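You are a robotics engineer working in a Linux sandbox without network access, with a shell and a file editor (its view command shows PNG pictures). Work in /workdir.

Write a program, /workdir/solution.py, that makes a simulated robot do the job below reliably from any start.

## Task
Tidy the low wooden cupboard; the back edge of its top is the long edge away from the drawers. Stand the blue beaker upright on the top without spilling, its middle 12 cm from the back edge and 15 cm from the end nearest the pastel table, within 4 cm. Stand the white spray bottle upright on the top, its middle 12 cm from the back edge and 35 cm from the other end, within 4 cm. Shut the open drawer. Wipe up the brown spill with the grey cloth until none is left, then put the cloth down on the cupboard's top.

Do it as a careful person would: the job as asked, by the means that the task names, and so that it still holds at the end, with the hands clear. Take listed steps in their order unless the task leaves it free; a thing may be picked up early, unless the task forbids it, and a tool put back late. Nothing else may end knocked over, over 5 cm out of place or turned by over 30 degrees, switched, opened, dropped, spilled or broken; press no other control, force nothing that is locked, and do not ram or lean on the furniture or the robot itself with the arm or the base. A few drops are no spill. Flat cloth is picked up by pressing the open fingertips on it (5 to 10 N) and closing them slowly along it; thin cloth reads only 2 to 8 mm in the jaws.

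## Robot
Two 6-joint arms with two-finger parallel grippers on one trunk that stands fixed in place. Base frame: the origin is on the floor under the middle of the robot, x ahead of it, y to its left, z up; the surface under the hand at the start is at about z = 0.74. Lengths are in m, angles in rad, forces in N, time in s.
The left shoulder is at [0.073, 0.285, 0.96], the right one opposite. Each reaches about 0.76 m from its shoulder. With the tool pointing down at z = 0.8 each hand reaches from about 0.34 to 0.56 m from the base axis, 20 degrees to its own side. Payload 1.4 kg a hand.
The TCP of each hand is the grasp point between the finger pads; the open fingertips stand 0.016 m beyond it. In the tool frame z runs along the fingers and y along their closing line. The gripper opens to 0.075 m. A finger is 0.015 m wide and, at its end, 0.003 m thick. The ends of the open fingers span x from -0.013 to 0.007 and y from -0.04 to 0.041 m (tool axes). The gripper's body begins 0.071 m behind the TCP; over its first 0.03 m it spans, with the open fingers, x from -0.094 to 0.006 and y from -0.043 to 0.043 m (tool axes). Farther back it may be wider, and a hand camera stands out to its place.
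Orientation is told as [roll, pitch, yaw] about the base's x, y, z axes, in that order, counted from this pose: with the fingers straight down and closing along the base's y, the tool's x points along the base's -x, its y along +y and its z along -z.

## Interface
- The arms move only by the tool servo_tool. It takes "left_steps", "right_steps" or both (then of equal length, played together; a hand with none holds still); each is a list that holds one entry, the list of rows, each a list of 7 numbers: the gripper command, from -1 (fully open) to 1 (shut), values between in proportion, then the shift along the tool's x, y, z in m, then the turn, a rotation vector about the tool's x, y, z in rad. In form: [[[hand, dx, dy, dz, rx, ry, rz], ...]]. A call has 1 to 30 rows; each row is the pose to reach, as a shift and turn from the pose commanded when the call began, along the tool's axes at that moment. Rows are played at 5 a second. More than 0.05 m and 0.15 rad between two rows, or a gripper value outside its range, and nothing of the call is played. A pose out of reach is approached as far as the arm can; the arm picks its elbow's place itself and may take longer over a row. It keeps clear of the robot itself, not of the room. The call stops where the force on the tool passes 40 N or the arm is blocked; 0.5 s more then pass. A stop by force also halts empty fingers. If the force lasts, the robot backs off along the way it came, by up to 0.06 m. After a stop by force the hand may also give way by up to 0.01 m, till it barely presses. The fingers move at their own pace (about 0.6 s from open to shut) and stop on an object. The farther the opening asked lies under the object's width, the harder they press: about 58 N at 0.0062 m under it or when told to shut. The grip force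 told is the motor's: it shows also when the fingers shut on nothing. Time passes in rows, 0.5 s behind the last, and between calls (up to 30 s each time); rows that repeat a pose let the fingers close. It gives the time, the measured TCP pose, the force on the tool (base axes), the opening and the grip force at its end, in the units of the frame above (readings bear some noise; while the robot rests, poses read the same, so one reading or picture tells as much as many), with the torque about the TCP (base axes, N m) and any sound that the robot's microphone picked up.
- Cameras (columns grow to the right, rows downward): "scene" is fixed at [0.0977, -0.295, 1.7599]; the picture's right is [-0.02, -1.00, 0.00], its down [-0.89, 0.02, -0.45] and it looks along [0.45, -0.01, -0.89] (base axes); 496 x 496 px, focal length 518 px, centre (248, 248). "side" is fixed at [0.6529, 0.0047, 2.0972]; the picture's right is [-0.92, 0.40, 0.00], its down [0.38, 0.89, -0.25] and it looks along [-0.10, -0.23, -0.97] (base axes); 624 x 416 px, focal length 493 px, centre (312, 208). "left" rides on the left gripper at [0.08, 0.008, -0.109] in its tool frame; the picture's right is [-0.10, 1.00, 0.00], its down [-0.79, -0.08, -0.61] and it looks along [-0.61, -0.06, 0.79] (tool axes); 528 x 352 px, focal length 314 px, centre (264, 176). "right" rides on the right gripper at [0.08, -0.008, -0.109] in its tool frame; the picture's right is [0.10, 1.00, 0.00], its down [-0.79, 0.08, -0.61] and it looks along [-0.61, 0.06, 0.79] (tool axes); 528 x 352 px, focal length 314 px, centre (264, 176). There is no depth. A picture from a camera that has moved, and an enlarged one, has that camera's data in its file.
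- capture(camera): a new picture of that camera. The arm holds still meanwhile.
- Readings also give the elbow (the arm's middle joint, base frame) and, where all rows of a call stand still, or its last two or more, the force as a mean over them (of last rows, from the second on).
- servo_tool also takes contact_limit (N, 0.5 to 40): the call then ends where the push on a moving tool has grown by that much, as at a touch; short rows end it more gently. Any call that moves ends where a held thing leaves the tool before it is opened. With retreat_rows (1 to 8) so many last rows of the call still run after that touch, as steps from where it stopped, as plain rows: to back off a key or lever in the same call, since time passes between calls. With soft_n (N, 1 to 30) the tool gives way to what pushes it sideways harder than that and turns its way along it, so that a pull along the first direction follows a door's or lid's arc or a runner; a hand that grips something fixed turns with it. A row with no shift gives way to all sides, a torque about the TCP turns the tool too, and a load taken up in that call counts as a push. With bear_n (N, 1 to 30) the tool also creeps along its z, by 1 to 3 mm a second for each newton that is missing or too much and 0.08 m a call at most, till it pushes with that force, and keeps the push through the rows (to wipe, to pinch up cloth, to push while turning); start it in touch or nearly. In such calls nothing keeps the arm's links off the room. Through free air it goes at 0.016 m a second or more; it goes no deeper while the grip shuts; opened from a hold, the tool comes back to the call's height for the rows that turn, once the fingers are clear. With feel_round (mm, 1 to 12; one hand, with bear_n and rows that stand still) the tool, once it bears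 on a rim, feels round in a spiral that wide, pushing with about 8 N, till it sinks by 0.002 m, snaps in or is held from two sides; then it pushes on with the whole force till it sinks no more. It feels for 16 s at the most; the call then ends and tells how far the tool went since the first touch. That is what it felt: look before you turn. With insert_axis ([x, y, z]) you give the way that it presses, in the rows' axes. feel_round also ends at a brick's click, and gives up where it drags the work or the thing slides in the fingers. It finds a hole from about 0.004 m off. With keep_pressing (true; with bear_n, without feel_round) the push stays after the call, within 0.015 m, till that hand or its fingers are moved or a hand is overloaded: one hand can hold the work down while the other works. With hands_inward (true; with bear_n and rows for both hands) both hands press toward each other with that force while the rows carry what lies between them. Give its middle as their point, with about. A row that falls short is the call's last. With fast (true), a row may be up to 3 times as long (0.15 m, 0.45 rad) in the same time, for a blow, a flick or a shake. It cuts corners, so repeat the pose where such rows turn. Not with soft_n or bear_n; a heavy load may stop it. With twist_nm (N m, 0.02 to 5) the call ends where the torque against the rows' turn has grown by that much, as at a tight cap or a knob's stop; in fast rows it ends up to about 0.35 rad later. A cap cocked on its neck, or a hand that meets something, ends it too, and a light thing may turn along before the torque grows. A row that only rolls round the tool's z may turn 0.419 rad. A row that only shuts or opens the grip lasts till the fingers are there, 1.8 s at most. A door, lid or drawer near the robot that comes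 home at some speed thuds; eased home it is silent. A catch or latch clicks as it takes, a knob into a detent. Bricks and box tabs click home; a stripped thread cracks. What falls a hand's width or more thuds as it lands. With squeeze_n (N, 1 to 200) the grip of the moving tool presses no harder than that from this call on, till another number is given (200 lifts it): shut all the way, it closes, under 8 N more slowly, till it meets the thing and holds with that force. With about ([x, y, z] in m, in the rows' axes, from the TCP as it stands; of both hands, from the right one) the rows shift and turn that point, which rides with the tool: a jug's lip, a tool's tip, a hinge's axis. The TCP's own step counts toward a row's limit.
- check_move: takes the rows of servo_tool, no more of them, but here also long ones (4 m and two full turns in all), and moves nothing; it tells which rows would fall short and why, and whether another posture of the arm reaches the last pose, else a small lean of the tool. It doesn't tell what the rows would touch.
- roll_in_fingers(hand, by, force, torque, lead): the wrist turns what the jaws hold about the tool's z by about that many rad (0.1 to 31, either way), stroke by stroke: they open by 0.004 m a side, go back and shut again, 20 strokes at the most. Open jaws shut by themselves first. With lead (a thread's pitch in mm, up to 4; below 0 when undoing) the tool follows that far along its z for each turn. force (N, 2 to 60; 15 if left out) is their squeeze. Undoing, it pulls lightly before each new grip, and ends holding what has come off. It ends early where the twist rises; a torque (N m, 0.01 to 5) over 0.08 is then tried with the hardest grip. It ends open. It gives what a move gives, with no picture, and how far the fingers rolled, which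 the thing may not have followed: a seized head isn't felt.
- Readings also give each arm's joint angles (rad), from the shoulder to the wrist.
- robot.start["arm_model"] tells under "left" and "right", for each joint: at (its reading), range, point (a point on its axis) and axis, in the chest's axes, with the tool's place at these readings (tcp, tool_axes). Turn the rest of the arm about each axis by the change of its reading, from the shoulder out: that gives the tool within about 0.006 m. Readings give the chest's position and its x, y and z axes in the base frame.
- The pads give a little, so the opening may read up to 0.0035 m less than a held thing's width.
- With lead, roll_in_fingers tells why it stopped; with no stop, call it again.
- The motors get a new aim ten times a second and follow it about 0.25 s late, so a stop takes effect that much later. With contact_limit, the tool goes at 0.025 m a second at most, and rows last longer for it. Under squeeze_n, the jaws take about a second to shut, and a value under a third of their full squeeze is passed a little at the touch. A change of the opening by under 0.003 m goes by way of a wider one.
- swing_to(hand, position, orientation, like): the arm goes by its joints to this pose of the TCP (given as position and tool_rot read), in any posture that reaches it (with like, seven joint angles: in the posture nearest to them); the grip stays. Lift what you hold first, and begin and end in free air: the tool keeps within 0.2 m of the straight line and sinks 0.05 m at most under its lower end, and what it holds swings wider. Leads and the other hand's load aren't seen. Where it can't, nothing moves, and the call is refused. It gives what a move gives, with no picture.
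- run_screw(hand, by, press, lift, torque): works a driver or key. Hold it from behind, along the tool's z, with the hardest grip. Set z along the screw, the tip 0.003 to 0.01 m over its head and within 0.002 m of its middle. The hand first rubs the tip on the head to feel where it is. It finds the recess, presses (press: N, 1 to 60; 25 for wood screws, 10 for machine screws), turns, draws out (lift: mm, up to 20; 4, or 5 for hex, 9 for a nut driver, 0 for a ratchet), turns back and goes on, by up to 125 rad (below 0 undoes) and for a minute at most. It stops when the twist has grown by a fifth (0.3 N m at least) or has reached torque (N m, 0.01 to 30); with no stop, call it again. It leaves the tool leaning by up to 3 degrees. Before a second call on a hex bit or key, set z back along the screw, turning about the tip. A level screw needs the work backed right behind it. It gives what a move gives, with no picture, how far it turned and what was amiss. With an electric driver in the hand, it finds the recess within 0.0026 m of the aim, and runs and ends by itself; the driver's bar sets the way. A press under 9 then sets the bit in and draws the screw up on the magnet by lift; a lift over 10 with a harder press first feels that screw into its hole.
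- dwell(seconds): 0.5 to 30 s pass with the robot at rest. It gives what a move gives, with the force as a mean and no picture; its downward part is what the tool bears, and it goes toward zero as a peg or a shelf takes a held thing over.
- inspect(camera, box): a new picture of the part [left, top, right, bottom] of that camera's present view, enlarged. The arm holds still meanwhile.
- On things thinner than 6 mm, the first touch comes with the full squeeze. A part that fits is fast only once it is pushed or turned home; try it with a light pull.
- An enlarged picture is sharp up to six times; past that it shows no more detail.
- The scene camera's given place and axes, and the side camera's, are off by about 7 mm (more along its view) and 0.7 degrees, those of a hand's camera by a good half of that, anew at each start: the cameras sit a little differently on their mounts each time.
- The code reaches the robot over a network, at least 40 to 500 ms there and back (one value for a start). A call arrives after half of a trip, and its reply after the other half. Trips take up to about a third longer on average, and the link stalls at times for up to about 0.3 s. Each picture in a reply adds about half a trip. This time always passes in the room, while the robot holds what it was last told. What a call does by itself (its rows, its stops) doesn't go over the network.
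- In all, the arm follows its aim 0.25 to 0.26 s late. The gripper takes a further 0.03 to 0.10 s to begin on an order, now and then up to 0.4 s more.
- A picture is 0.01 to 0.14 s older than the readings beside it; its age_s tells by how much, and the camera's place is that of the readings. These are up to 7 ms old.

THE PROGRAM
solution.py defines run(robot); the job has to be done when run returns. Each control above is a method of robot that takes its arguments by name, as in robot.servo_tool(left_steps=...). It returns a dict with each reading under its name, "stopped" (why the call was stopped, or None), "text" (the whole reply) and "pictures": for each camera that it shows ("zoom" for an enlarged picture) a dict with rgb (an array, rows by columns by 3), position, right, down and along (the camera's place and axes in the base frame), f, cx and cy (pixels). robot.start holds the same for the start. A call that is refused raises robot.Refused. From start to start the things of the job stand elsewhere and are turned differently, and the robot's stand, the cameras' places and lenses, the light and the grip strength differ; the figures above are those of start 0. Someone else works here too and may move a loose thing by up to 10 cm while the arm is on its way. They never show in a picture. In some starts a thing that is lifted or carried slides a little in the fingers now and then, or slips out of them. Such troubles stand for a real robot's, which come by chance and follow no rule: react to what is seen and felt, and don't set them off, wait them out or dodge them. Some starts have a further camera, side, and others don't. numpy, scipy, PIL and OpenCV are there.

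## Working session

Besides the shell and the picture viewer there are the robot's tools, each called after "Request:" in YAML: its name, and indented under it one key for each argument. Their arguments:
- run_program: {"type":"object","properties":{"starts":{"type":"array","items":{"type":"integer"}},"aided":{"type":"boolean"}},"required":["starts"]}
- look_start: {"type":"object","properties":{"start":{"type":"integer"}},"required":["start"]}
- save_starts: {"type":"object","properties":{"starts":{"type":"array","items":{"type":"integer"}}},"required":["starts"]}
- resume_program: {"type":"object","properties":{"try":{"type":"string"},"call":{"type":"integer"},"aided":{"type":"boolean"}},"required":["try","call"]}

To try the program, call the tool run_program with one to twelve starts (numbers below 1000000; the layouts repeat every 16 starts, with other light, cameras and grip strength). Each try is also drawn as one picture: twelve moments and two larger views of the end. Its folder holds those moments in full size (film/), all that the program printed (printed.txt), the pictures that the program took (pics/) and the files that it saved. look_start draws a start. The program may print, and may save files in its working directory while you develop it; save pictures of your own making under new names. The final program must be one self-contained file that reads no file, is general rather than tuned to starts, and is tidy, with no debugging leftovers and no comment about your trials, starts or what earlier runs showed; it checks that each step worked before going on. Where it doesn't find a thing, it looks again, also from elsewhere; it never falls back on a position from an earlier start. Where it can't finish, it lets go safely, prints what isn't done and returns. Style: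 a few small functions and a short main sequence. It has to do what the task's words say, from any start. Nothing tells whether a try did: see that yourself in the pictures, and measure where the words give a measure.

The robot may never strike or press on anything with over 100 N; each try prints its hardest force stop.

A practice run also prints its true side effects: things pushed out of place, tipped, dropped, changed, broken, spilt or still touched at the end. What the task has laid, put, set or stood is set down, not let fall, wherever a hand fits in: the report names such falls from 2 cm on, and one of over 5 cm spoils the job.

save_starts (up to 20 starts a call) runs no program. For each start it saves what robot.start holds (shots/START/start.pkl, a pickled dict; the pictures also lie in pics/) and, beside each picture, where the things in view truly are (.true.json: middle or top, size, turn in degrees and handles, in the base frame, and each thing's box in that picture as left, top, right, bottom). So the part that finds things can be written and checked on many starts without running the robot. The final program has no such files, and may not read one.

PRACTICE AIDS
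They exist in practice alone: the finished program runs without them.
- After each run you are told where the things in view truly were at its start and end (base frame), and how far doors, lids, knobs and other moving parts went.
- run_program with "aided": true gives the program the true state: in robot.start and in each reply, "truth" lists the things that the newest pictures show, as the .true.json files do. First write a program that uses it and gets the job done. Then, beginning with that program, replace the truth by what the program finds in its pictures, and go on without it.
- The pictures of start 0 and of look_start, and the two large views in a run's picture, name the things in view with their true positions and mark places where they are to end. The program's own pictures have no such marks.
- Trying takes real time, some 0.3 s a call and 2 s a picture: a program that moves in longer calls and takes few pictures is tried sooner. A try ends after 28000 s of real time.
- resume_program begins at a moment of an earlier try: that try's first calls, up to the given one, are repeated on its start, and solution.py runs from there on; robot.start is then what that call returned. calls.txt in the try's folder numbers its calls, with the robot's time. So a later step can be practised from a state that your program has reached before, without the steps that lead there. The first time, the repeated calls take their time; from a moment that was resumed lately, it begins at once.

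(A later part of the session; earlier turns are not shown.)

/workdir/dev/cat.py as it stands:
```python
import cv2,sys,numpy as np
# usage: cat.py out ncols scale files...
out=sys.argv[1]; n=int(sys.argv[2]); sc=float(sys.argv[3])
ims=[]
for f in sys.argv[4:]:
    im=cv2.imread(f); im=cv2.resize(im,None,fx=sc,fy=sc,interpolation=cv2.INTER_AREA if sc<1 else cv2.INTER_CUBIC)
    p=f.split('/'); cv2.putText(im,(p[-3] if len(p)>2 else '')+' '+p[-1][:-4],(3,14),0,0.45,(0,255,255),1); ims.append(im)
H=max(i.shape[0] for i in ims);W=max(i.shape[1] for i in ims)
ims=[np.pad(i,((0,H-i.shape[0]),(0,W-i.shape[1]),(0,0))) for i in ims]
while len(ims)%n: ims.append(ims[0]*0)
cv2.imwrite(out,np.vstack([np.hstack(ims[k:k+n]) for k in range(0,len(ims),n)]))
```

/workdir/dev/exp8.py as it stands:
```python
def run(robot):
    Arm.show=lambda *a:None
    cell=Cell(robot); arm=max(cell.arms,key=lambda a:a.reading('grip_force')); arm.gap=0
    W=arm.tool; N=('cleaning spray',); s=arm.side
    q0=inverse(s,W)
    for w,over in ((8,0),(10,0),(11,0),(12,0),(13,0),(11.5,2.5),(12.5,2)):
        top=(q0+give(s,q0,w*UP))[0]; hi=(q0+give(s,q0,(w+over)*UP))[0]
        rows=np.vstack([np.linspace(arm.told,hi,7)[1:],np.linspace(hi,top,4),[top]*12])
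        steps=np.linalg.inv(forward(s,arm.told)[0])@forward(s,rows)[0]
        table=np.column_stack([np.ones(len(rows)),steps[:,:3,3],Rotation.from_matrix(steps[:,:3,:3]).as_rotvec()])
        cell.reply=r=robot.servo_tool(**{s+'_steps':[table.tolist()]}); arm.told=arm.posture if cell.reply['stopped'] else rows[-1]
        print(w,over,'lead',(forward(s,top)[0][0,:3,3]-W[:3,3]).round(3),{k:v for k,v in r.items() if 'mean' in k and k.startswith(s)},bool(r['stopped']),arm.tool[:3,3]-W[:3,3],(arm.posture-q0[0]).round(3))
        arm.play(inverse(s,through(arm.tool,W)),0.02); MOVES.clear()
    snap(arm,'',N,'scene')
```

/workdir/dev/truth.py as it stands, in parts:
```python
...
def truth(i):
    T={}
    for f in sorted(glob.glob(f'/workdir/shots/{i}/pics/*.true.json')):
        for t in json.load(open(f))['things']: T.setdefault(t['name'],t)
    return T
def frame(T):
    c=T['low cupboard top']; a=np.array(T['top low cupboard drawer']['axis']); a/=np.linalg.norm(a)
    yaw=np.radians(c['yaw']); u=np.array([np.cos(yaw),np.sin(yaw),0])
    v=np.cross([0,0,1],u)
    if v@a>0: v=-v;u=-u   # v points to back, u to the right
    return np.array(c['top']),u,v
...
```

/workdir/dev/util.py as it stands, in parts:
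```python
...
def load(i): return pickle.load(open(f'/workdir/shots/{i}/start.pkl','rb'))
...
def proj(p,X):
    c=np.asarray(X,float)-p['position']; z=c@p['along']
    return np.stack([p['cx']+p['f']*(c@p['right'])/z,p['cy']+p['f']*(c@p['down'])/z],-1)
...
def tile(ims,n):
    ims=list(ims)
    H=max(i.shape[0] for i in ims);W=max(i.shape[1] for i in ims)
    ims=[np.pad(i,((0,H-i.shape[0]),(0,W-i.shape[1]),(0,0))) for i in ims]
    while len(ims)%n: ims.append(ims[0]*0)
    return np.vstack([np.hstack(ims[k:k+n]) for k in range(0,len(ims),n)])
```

Request:
resume_program:
  try: "010_start1"
  call: 53
  aided: true

```text
start 1: the program ran to its end; ended at 100 s after 15 calls; force stops 0; side effects: cleaner is still touched; picture: runs/021_start1/film.png
truly, at the start (base frame, m): water beaker middle [0.697, 0.473, 0.805], turned 16.0 degrees; low cupboard top top [0.506, 0.435, 0.74], turned -45.0 degrees; cleaning spray middle [0.355, 0.828, 0.875], turned -115.0 degrees; top low cupboard drawer middle [0.371, 0.301, 0.355], slid to 0.1 (shut 0.0, open 0.365); dusting rag middle [0.243, 0.566, 0.743]; sponge middle [0.595, 0.241, 0.756]; left low cupboard door middle [0.181, 0.425, 0.61], turned to 0.0 degrees (shut 0.0, open 108.0); right low cupboard door middle [0.496, 0.11, 0.61], turned to 0.0 degrees (shut 0.0, open 108.0)
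truly, at the end (base frame, m): water beaker middle [0.821, 0.31, 0.805], turned 55.0 degrees; low cupboard top top [0.506, 0.435, 0.74], turned -45.0 degrees; cleaning spray middle [0.359, 0.822, 0.876], turned -117.0 degrees; top low cupboard drawer middle [0.371, 0.301, 0.355], slid to 0.1 (shut 0.0, open 0.365); dusting rag middle [0.243, 0.566, 0.743]; cleaning spray trigger middle [0.379, 0.854, 0.966], turned to -0.0 degrees (shut 0.0, open 20.0)
truly, parts that move: top low cupboard drawer slides from 0 (shut) to 365 (open) mm: 100 at the start, 100 to 100 on the way, 100 at the end; left low cupboard door turns from 0 (shut) to 108 (open) degrees: 0 at the start, 0 to 0 on the way, 0 at the end; right low cupboard door turns from 0 (shut) to 108 (open) degrees: 0 at the start, 0 to 0 on the way, 0 at the end; cleaning spray trigger turns from 0 (shut) to 20 (open) degrees: -0 at the start, -0 to -0 on the way, -0 at the end
8 0 lead [0.005 0.009 0.097] {'left_mean force': [-2.6, -3.84, -5.54]} True [0.0013 0.0003 0.0005] [-0.002  0.    -0.002  0.003  0.002  0.001]
10 0 lead [0.004 0.008 0.121] {'left_mean force': [0.38, 1.25, -10.23]} True [0.0003 0.0005 0.0008] [-0.001  0.    -0.002  0.002  0.002 -0.003]
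11 0 lead [0.004 0.007 0.133] {'left_mean force': [0.41, 0.68, -11.0]} True [-0.0005 -0.0007  0.0012] [-0.001 -0.002  0.007 -0.012  0.003 -0.003]
12 0 lead [0.003 0.005 0.145] {} True [-0.0023 -0.0023  0.0016] [ 0.001 -0.009  0.019 -0.014  0.002 -0.004]
13 0 lead [0.002 0.004 0.157] {} True [-0.0025 -0.0027  0.0015] [ 0.001 -0.011  0.019 -0.011  0.002  0.001]
11.5 2.5 lead [0.004 0.006 0.139] {} True [-0.0022 -0.0029  0.001 ] [-0.001 -0.009  0.019 -0.014  0.003 -0.001]
12.5 2 lead [0.003 0.005 0.151] {} True [-0.0027 -0.0028  0.0006] [ 0.001 -0.007  0.02  -0.019  0.003 -0.001]
 [('cleaning spray', [0.359, 0.822, 0.876], 2, None)]
```

Request:
resume_program:
  try: "010_start10"
  call: 50
  aided: true

```text
start 10: the program ran to its end; ended at 118 s after 15 calls; force stops 0; side effects: cleaner is still touched; cleaner trigger is still touched; picture: runs/022_start10/film.png
truly, at the start (base frame, m): water beaker middle [0.631, -0.565, 0.805], turned -62.0 degrees; low cupboard top top [0.506, -0.435, 0.74], turned -135.0 degrees; cleaning spray middle [0.772, -0.385, 0.875], turned 63.0 degrees; top low cupboard drawer middle [0.371, -0.301, 0.355], slid to 0.1 (shut 0.0, open 0.365); dusting rag middle [0.637, -0.173, 0.743]; sponge middle [0.366, -0.511, 0.756]; right low cupboard door middle [0.181, -0.425, 0.61], turned to 0.0 degrees (shut 0.0, open 108.0)
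truly, at the end (base frame, m): water beaker middle [0.371, -0.699, 0.805], turned -67.0 degrees; low cupboard top top [0.506, -0.435, 0.74], turned -135.0 degrees; cleaning spray middle [0.772, -0.377, 0.878], turned 54.0 degrees; top low cupboard drawer middle [0.371, -0.301, 0.355], slid to 0.1 (shut 0.0, open 0.365); dusting rag middle [0.637, -0.173, 0.743]; cleaning spray trigger middle [0.78, -0.412, 0.968], turned to -0.0 degrees (shut 0.0, open 20.0)
truly, parts that move: top low cupboard drawer slides from 0 (shut) to 365 (open) mm: 100 at the start, 100 to 100 on the way, 100 at the end; right low cupboard door turns from 0 (shut) to 108 (open) degrees: 0 at the start, 0 to 0 on the way, 0 at the end; cleaning spray trigger turns from 0 (shut) to 20 (open) degrees: -0 at the start, -0 to -0 on the way, -0 at the end; left low cupboard door turns from 0 (shut) to 108 (open) degrees: 0 at the start, 0 to 0 on the way, 0 at the end
8 0 lead [ 0.002 -0.     0.117] {'right_mean force': [-8.1, 0.43, -4.95]} True [0.0006 0.0004 0.0022] [ 0.002  0.002 -0.004 -0.005 -0.003  0.007]
10 0 lead [-0.002  0.     0.146] {'right_mean force': [0.62, -0.11, -10.06]} True [0.0017 0.     0.0186] [-0.    -0.002 -0.002 -0.066  0.     0.003]
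11 0 lead [-0.004  0.001  0.16 ] {'right_mean force': [4.8, -0.79, -11.12]} True [ 0.0013 -0.0012  0.0188] [-0.002 -0.003 -0.    -0.069 -0.001  0.008]
12 0 lead [-0.007  0.001  0.175] {'right_mean force': [3.02, -0.77, -11.79]} True [-0.0019 -0.0013  0.0194] [-0.002 -0.017  0.026 -0.08  -0.005  0.008]
13 0 lead [-0.01   0.001  0.189] {'right_mean force': [0.19, -0.34, -10.86]} True [-0.0001  0.0021  0.0252] [ 0.003 -0.016  0.015 -0.09  -0.005 -0.002]
11.5 2.5 lead [-0.006  0.001  0.167] {'right_mean force': [0.27, -0.09, -7.05]} True [-0.0044  0.0028  0.0443] [ 0.005 -0.059  0.052 -0.108 -0.007 -0.002]
12.5 2 lead [-0.009  0.001  0.182] {'right_mean force': [2.12, -0.28, -7.39]} True [-0.0037  0.0017  0.072 ] [ 0.003 -0.072  0.038 -0.162 -0.003  0.001]
 [('cleaning spray', [0.772, -0.377, 0.878], 19, None)]
```

```bash
cd /workdir/dev; sed -i 's/for w,over in .*/for w,over in ((12,0),(13,0),(11.5,2.5)):/; s/bool(r\[.stopped.\])/r["stopped"],r["time"],arm.reading("finger_gap"),arm.reading("force"),rows[-1].round(2),robot.check_move(**{s+"_steps":[table.tolist()]})["text"]/' exp8.py; cat p1_model.py p2_arm.py aid.py exp8.py > ../solution.py
```

```text
(no output)
```

Request:
resume_program:
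  try: "010_start1"
  call: 53
  aided: true

```text
start 1: the program ran to its end; ended at 86 s after 10 calls; force stops 0; side effects: cleaner is still touched; picture: runs/023_start1/film.png
truly, at the start (base frame, m): water beaker middle [0.697, 0.473, 0.805], turned 16.0 degrees; low cupboard top top [0.506, 0.435, 0.74], turned -45.0 degrees; cleaning spray middle [0.355, 0.828, 0.875], turned -115.0 degrees; top low cupboard drawer middle [0.371, 0.301, 0.355], slid to 0.1 (shut 0.0, open 0.365); dusting rag middle [0.243, 0.566, 0.743]; sponge middle [0.595, 0.241, 0.756]; left low cupboard door middle [0.181, 0.425, 0.61], turned to 0.0 degrees (shut 0.0, open 108.0); right low cupboard door middle [0.496, 0.11, 0.61], turned to 0.0 degrees (shut 0.0, open 108.0)
truly, at the end (base frame, m): water beaker middle [0.821, 0.31, 0.805], turned 55.0 degrees; low cupboard top top [0.506, 0.435, 0.74], turned -45.0 degrees; cleaning spray middle [0.361, 0.825, 0.876], turned -117.0 degrees; top low cupboard drawer middle [0.371, 0.301, 0.355], slid to 0.1 (shut 0.0, open 0.365); dusting rag middle [0.243, 0.566, 0.743]; cleaning spray trigger middle [0.382, 0.856, 0.966], turned to -0.0 degrees (shut 0.0, open 20.0)
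truly, parts that move: top low cupboard drawer slides from 0 (shut) to 365 (open) mm: 100 at the start, 100 to 100 on the way, 100 at the end; left low cupboard door turns from 0 (shut) to 108 (open) degrees: 0 at the start, 0 to 0 on the way, 0 at the end; right low cupboard door turns from 0 (shut) to 108 (open) degrees: 0 at the start, 0 to 0 on the way, 0 at the end; cleaning spray trigger turns from 0 (shut) to 20 (open) degrees: -0 at the start, -0 to -0 on the way, -0 at the end
12 0 lead [0.003 0.005 0.145] {'left_mean force': [-1.27, -1.3, -9.12]} stopped in row 22 (left hand): the arm was blocked; the commanded pose is now the measured one 74.0 0.0459 [0.4, -0.6, -0.8] [ 1.07  0.71  1.89 -1.47  0.01 -0.05] every row is in reach [0.0021 0.002  0.001 ] [-0.002  0.002 -0.013  0.014  0.003 -0.006]
13 0 lead [0.002 0.004 0.157] {} stopped in row 7 (left hand): the arm was blocked; the commanded pose is now the measured one 77.4 0.0464 [0.2, 0.5, -2.0] [ 1.07  0.7   1.89 -1.5   0.01 -0.05] left hand would fall short: row 5, 6, 7, 8, 9, 10, 11, 12, 13, 14, 15, 16, 17, 18, 19, 20, 21, 22 (row 5: joint 4 at its end (1 is at the shoulder); short by 0.016 m and 0.07 rad; no clear posture reaches the last pose from here; it does with the tool turned by [-0.105, 0.192, -0.157] rad about the base axes) [-0.0002 -0.0021  0.0016] [-0.001 -0.009  0.012 -0.004  0.002 -0.001]
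11.5 2.5 lead [0.004 0.006 0.139] {'left_mean force': [0.09, -0.07, -8.35]} stopped in row 22 (left hand): the arm was blocked; the commanded pose is now the measured one 84.4 0.0463 [1.1, 1.2, -2.2] [ 1.07  0.71  1.89 -1.46  0.01 -0.05] left hand would fall short: row 5, 6, 7, 8, 9, 10, 11, 12, 13, 14, 15, 16, 17, 18, 19, 20, 21, 22 (row 5: joint 4 at its end (1 is at the shoulder); short by 0.018 m and 0.07 rad; no clear posture reaches the last pose from here; it does with the tool turned by [-0.105, 0.175, -0.157] rad about the base axes) [-0.0004  0.0015  0.0015] [ 0.001 -0.002 -0.004  0.007  0.005  0.001]
 [('cleaning spray', [0.361, 0.825, 0.876], 3, None)]
```

```bash
cd /workdir/dev; cat > showlog.py <<'EOF'
import sys,pickle,cv2,numpy as np
from util import tile
# showlog.py out ncols scale pattern logs...
out,n,sc,pat=sys.argv[1],int(sys.argv[2]),float(sys.argv[3]),sys.argv[4].split(',')
ims=[]
for f in sys.argv[5:]:
    LOG=pickle.load(open(f'/workdir/runs/{f}/log.pkl','rb'))[0]
    for tag,cam,p,T,tr in LOG:
        if any(q in tag for q in pat):
            im=cv2.resize(np.ascontiguousarray(p['rgb'][:,:,::-1]),None,fx=sc,fy=sc,interpolation=cv2.INTER_AREA); cv2.putText(im,f[3:]+' '+tag,(3,14),0,0.45,(0,255,255),1); ims.append(im)
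cv2.imwrite(out,tile(ims,n))
EOF
python showlog.py v.png 4 0.75 'bottle far,bottle near,bottle mid,bottle shut' 010_start0 010_start1 010_start10; python showlog.py v2.png 4 0.75 'beaker far,beaker near,beaker at,beaker shut' 010_start0 010_start1 010_start10
```

```text
(no output)
```

View /workdir/dev/v.png

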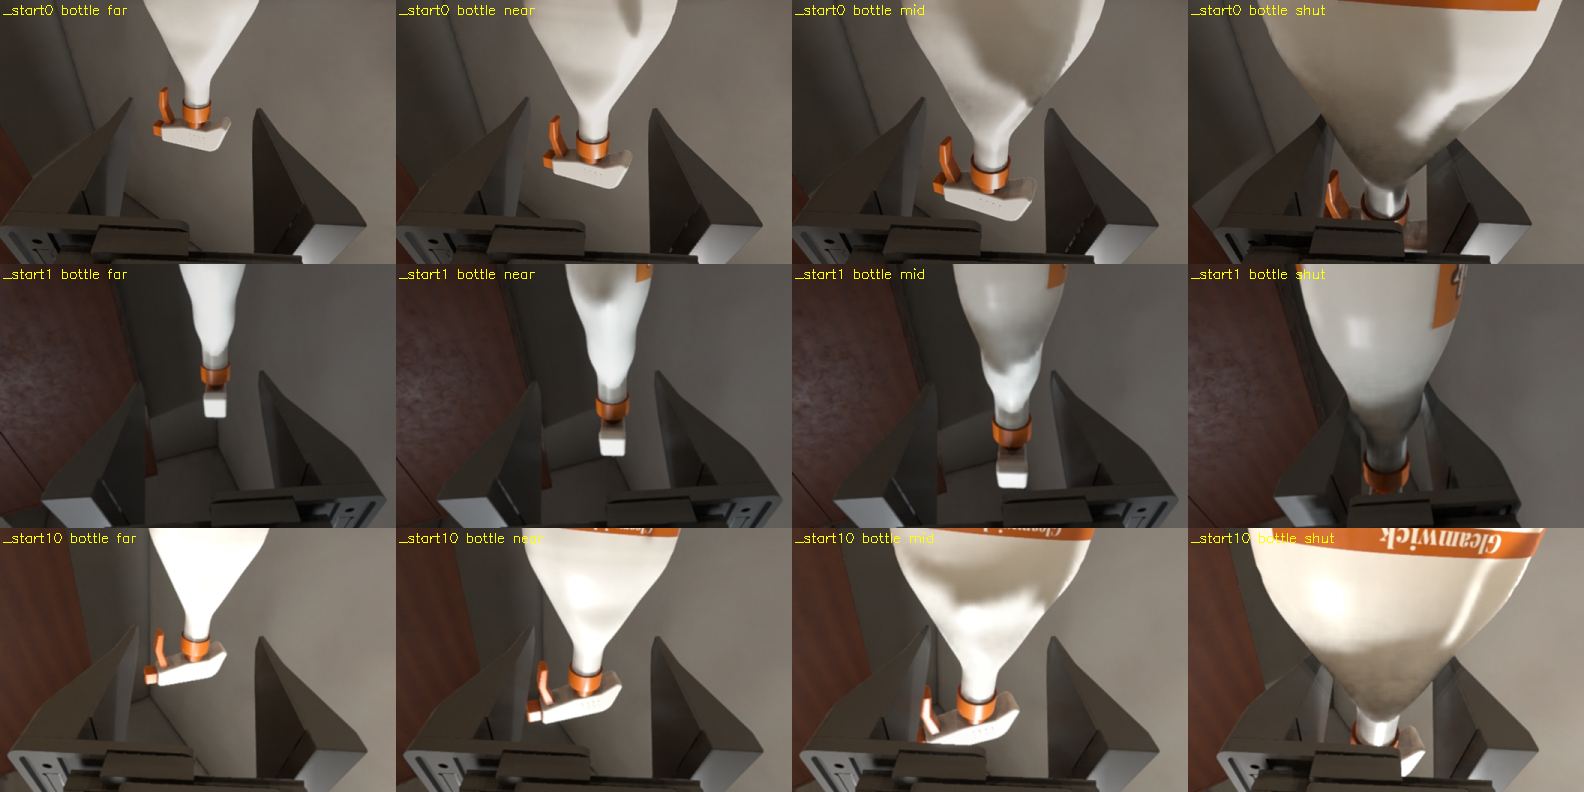

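View /workdir/dev/v2.png

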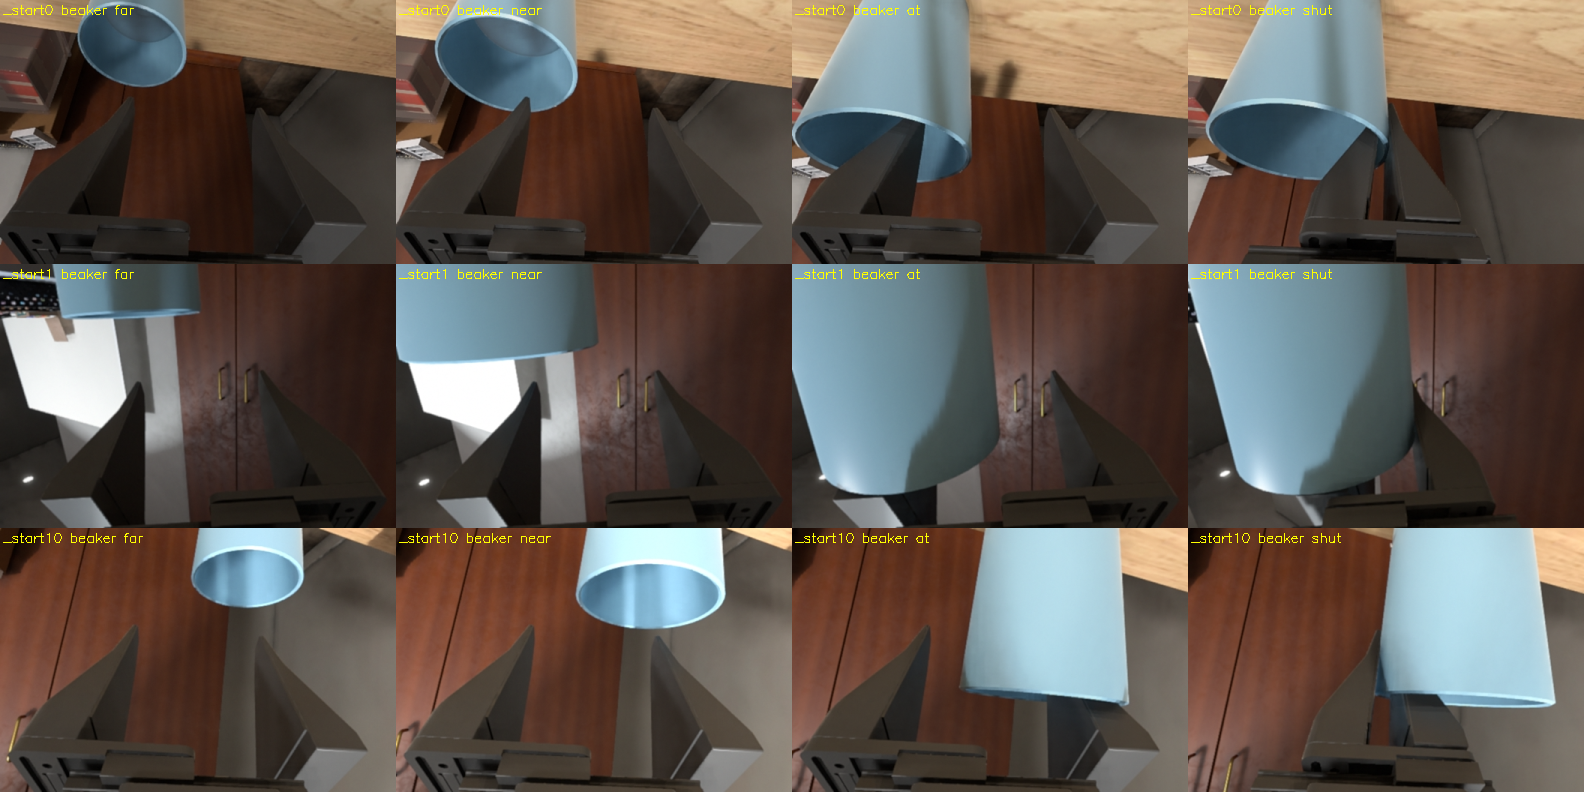

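```bash
cd /workdir/dev; python cat.py v.png 4 0.8 $(for i in $(seq 0 15); do ls ../shots/$i/pics/*scene.png; done); python cat.py v2.png 5 0.64 $(for i in $(seq 16 35); do ls ../shots/$i/pics/*scene.png; done)
```

```text
(no output)
```

View /workdir/dev/v.png

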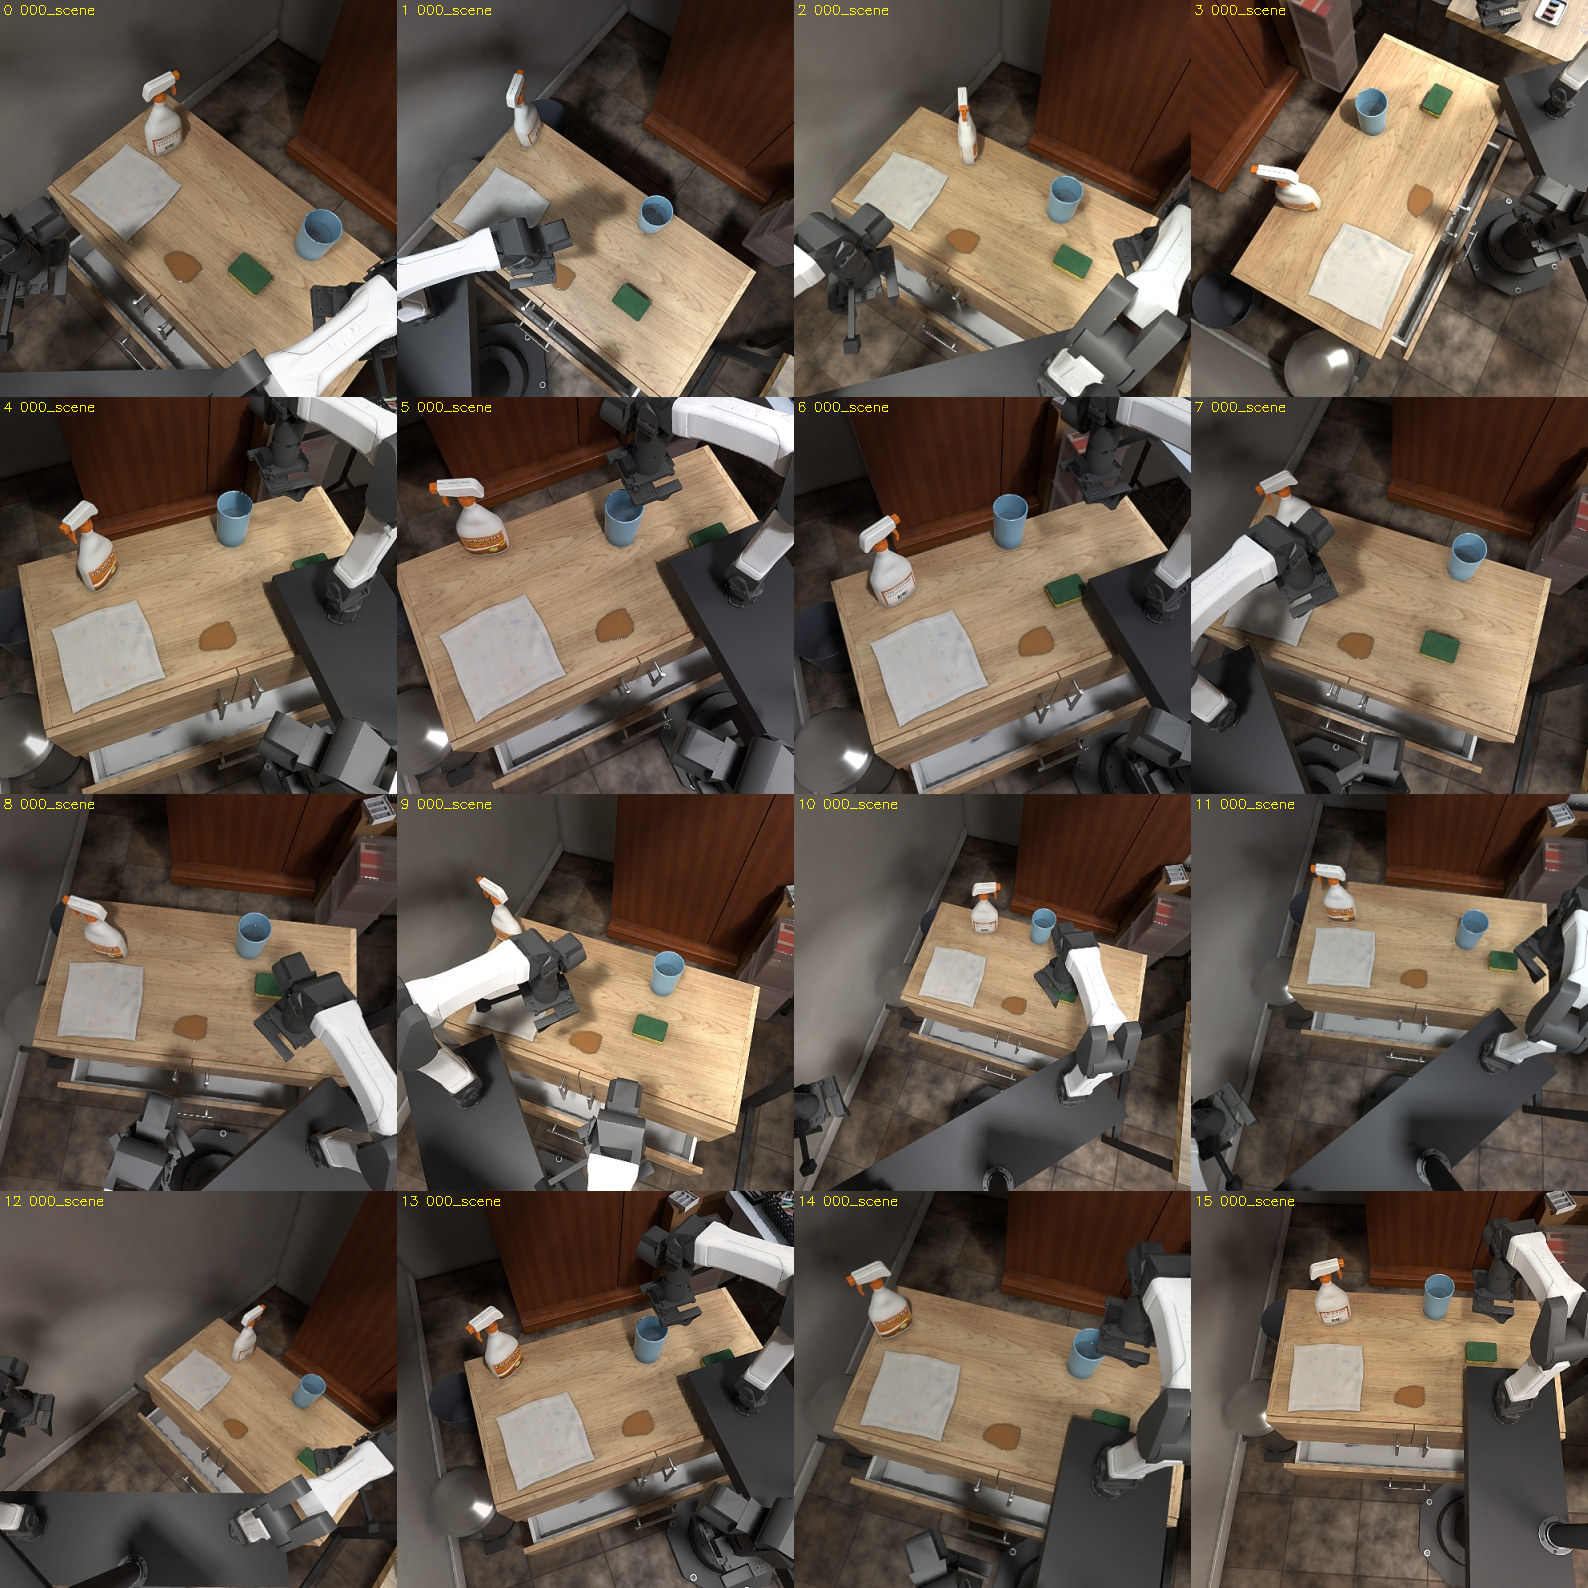

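View /workdir/dev/v2.png

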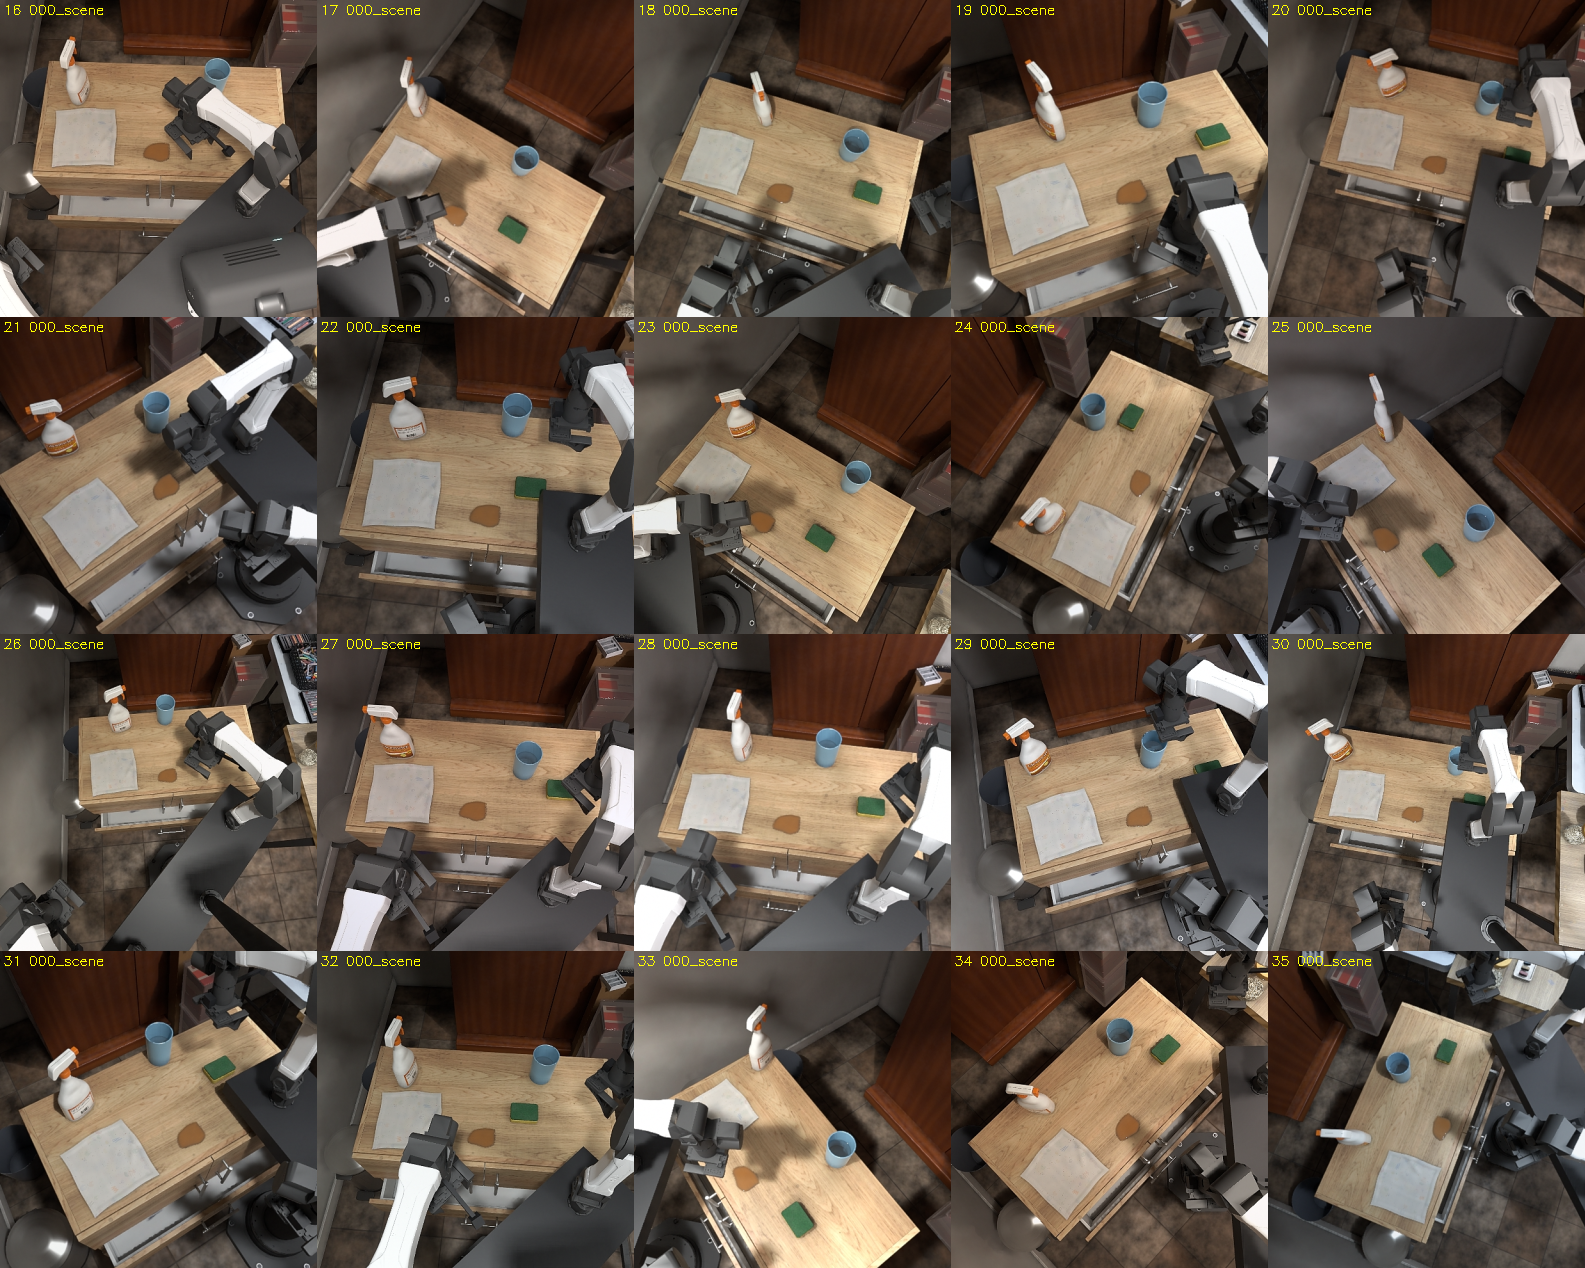

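```bash
cd /workdir/dev; python - <<'EOF'
import numpy as np,cv2,pickle
from util import *
import glob
np.set_printoptions(precision=2,suppress=True,linewidth=200)
def feat(rgb):
    L=np.log(cv2.GaussianBlur(rgb.astype(np.float32),(0,0),0.7)+8); return np.dstack([L[...,0]-L[...,1],L[...,1]-L[...,2],L[...,1]])
for i in range(0,36):
    p=load(i)['pictures']['scene']; T=truth(i); o,u,v=frame(T); F=feat(p['rgb'])
    def at(P):
        xy=proj(p,P).astype(int).reshape(-1,2).clip(0,495); return np.median(F[xy[:,1],xy[:,0]],0)
    g=np.mgrid[-1:1:9j,-1:1:9j].reshape(2,-1).T
    sq=lambda c,r:np.array(c)+r*(g[:,:1]*u+g[:,1:]*v)
    wood=at(sq(o,0.2)); 
    print(i,'wood',wood,'cloth',at(sq(T['dusting rag']['centre'],0.08)),'spill',at(sq(o-0.015*u-0.14*v,0.015)),'beaker',at(sq(T['water beaker']['centre'],0.02)),'bottle',at(sq(np.array(T['cleaning spray']['centre']),0.008)),'sponge',at(sq(np.array(T['sponge']['centre'])+[0,0,0.015],0.01)) if 'sponge' in T else '', 'ward',at(sq(o+0.15*u+0.75*v-[0,0,0.1],0.05)))
EOF
```

```text
0 wood [0.16 0.26 4.92] cloth [0.02 0.03 5.13] spill [0.36 0.49 4.54] beaker [-0.17 -0.09  4.38] bottle [0.01 0.03 5.29] sponge [-0.45  0.33  4.49] ward [0.62 0.49 3.51]
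1 wood [0.11 0.19 4.95] cloth [-0.01  0.    5.06] spill [0.29 0.38 4.75] beaker [-0.15 -0.12  4.25] bottle [-0.    0.    5.13] sponge [-0.49  0.3   4.66] ward [0.59 0.42 3.57]
2 wood [0.16 0.29 5.12] cloth [0.01 0.07 5.32] spill [0.36 0.55 4.74] beaker [-0.19 -0.04  5.08] bottle [-0.    0.04  5.51] sponge [-0.42  0.35  4.72] ward [0.62 0.48 3.67]
3 wood [0.17 0.27 5.25] cloth [0.02 0.06 5.46] spill [0.34 0.46 4.87] beaker [-0.14 -0.02  5.21] bottle [0.   0.01 5.57] sponge [-0.35  0.35  4.86] ward [0.62 0.46 3.83]
4 wood [0.16 0.25 5.03] cloth [0.01 0.04 5.23] spill [0.35 0.52 4.69] beaker [-0.2  -0.07  5.02] bottle [0.01 0.04 5.32] sponge [-0.01 -0.    3.87] ward [0.59 0.45 3.62]
5 wood [0.17 0.21 4.96] cloth [0.03 0.01 5.21] spill [0.37 0.45 4.61] beaker [-0.18 -0.12  4.9 ] bottle [0.03 0.   5.26] sponge [-0.22  0.15  3.66] ward [0.64 0.44 3.44]
6 wood [0.15 0.22 4.98] cloth [0.01 0.01 5.23] spill [0.35 0.47 4.63] beaker [-0.22 -0.11  4.89] bottle [0.   0.   5.33] sponge [-0.47  0.3   4.4 ] ward [0.59 0.39 3.62]
7 wood [0.15 0.24 4.94] cloth [0.03 0.03 4.42] spill [0.36 0.47 4.59] beaker [-0.17 -0.1   4.42] bottle [0.01 0.02 5.32] sponge [-0.45  0.33  4.55] ward [0.61 0.46 3.52]
8 wood [0.17 0.24 4.93] cloth [0.03 0.03 5.14] spill [0.36 0.47 4.56] beaker [-0.19 -0.12  4.4 ] bottle [0.02 0.02 5.37] sponge [-0.42  0.32  4.26] ward [0.62 0.44 3.55]
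9 wood [0.17 0.26 5.07] cloth [0.04 0.05 4.65] spill [0.37 0.53 4.82] beaker [-0.18 -0.06  5.1 ] bottle [0.02 0.04 5.47] sponge [-0.44  0.36  4.76] ward [0.61 0.47 3.74]
10 wood [0.15 0.24 5.1 ] cloth [0.02 0.03 5.29] spill [0.36 0.5  4.71] beaker [-0.23 -0.13  4.72] bottle [0.02 0.03 5.35] sponge [-0.09  0.05  4.41] ward [0.6  0.45 3.65]
11 wood [0.14 0.25 5.02] cloth [-0.    0.03  5.22] spill [0.35 0.49 4.62] beaker [-0.26 -0.14  4.67] bottle [-0.02  0.01  5.4 ] sponge [-0.48  0.32  4.3 ] ward [0.57 0.43 3.65]
12 wood [0.18 0.27 4.97] cloth [0.04 0.05 5.13] spill [0.38 0.52 4.57] beaker [-0.18 -0.07  4.89] bottle [0.06 0.06 5.04] sponge [0.01 0.01 4.32] ward [0.63 0.48 3.51]
13 wood [0.17 0.24 4.92] cloth [0.03 0.04 5.22] spill [0.36 0.48 4.63] beaker [-0.18 -0.12  4.36] bottle [0.02 0.03 5.28] sponge [-0.4   0.33  3.98] ward [0.61 0.46 3.63]
14 wood [0.16 0.27 4.89] cloth [0.02 0.05 5.12] spill [0.36 0.5  4.56] beaker [-0.2  -0.08  4.93] bottle [0.02 0.05 5.2 ] sponge [-0.03 -0.01  3.95] ward [0.61 0.46 3.56]
15 wood [0.19 0.3  4.98] cloth [0.05 0.07 5.25] spill [0.39 0.55 4.66] beaker [-0.19 -0.08  4.67] bottle [0.05 0.07 5.34] sponge [-0.42  0.38  4.58] ward [0.64 0.5  3.6 ]
16 wood [0.2  0.29 4.93] cloth [0.06 0.07 5.19] spill [0.41 0.55 4.58] beaker [-0.13 -0.04  5.01] bottle [0.07 0.07 5.23] sponge [0.05 0.04 3.91] ward [0.68 0.55 3.53]
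17 wood [0.19 0.25 5.02] cloth [0.06 0.06 5.21] spill [0.37 0.49 4.73] beaker [-0.08 -0.06  4.24] bottle [0.05 0.04 5.33] sponge [-0.42  0.36  4.64] ward [0.66 0.5  3.57]
18 wood [0.15 0.27 5.04] cloth [0.01 0.06 5.24] spill [0.34 0.51 4.68] beaker [-0.16 -0.06  4.39] bottle [0.1  0.09 5.34] sponge [-0.46  0.36  4.63] ward [0.63 0.48 3.6 ]
19 wood [0.16 0.25 5.03] cloth [0.02 0.04 5.27] spill [0.37 0.51 4.66] beaker [-0.22 -0.11  4.86] bottle [0.01 0.03 5.43] sponge [-0.45  0.33  4.68] ward [0.6  0.45 3.65]
20 wood [0.2  0.28 4.87] cloth [0.06 0.06 5.11] spill [0.39 0.5  4.56] beaker [-0.12 -0.06  4.26] bottle [0.06 0.06 5.21] sponge [-0.41  0.42  3.65] ward [0.66 0.51 3.5 ]
21 wood [0.16 0.23 4.85] cloth [0.01 0.01 5.16] spill [0.36 0.47 4.59] beaker [-0.19 -0.1   4.62] bottle [0.01 0.01 5.12] sponge [-0.   -0.03  4.1 ] ward [0.61 0.42 3.54]
22 wood [0.15 0.23 4.89] cloth [0.01 0.02 5.11] spill [0.35 0.48 4.55] beaker [-0.21 -0.13  4.71] bottle [0.01 0.02 5.18] sponge [-0.46  0.31  4.35] ward [0.6  0.44 3.56]
23 wood [0.18 0.3  4.94] cloth [0.04 0.08 5.13] spill [0.4  0.58 4.56] beaker [-0.15 -0.05  4.4 ] bottle [0.04 0.07 5.24] sponge [-0.43  0.39  4.55] ward [0.64 0.52 3.58]
24 wood [0.16 0.25 5.  ] cloth [0.03 0.04 5.2 ] spill [0.35 0.46 4.64] beaker [-0.17 -0.1   4.43] bottle [0.41 0.31 4.82] sponge [-0.44  0.35  4.51] ward [0.62 0.47 3.54]
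25 wood [0.16 0.19 4.87] cloth [ 0.01 -0.01  5.05] spill [0.37 0.47 4.52] beaker [-0.12 -0.12  4.08] bottle [ 0.   -0.02  5.25] sponge [-0.44  0.27  4.5 ] ward [0.62 0.43 3.45]
26 wood [0.17 0.27 4.99] cloth [0.03 0.06 5.22] spill [0.37 0.54 4.65] beaker [-0.2  -0.09  4.78] bottle [0.02 0.06 5.35] sponge [0.03 0.06 3.93] ward [0.62 0.49 3.58]
27 wood [0.21 0.26 4.99] cloth [0.06 0.04 5.15] spill [0.4  0.51 4.59] beaker [-0.14 -0.08  4.92] bottle [0.05 0.03 5.25] sponge [-0.36  0.32  4.3 ] ward [0.65 0.46 3.55]
28 wood [0.16 0.25 5.18] cloth [0.02 0.03 5.34] spill [0.36 0.49 4.78] beaker [-0.19 -0.08  5.12] bottle [0.03 0.03 5.33] sponge [-0.45  0.31  4.76] ward [0.61 0.4  3.82]
29 wood [0.15 0.22 5.05] cloth [0.01 0.01 5.32] spill [0.35 0.46 4.74] beaker [-0.21 -0.11  4.93] bottle [-0.   -0.    5.47] sponge [-0.06 -0.02  3.84] ward [0.59 0.41 3.74]
30 wood [0.15 0.23 5.08] cloth [0.02 0.03 5.31] spill [0.34 0.47 4.75] beaker [-0.05 -0.03  4.38] bottle [0.02 0.03 5.36] sponge [-0.44  0.33  4.41] ward [0.6  0.44 3.73]
31 wood [0.15 0.24 5.01] cloth [0.01 0.03 5.26] spill [0.35 0.49 4.66] beaker [-0.2  -0.08  4.99] bottle [0.01 0.03 5.34] sponge [-0.45  0.32  4.59] ward [0.6  0.43 3.53]
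32 wood [0.15 0.27 4.9 ] cloth [0.01 0.04 5.15] spill [0.36 0.5  4.56] beaker [-0.21 -0.07  4.81] bottle [-0.01  0.03  5.24] sponge [-0.44  0.32  4.5 ] ward [0.6  0.47 3.43]
33 wood [0.16 0.24 5.15] cloth [0.02 0.04 5.26] spill [0.36 0.51 4.89] beaker [-0.1  -0.07  4.37] bottle [0.02 0.03 5.52] sponge [-0.43  0.34  4.85] ward [0.61 0.49 3.65]
34 wood [0.22 0.3  5.01] cloth [0.08 0.09 5.18] spill [0.4  0.5  4.65] beaker [-0.03  0.05  4.6 ] bottle [0.11 0.12 4.97] sponge [-0.33  0.36  4.63] ward [0.68 0.53 3.55]
35 wood [0.1  0.17 5.  ] cloth [-0.04 -0.02  5.18] spill [0.28 0.38 4.62] beaker [-0.28 -0.18  4.51] bottle [-0.04 -0.03  5.45] sponge [-0.51  0.27  4.58] ward [0.55 0.4  3.56]
```

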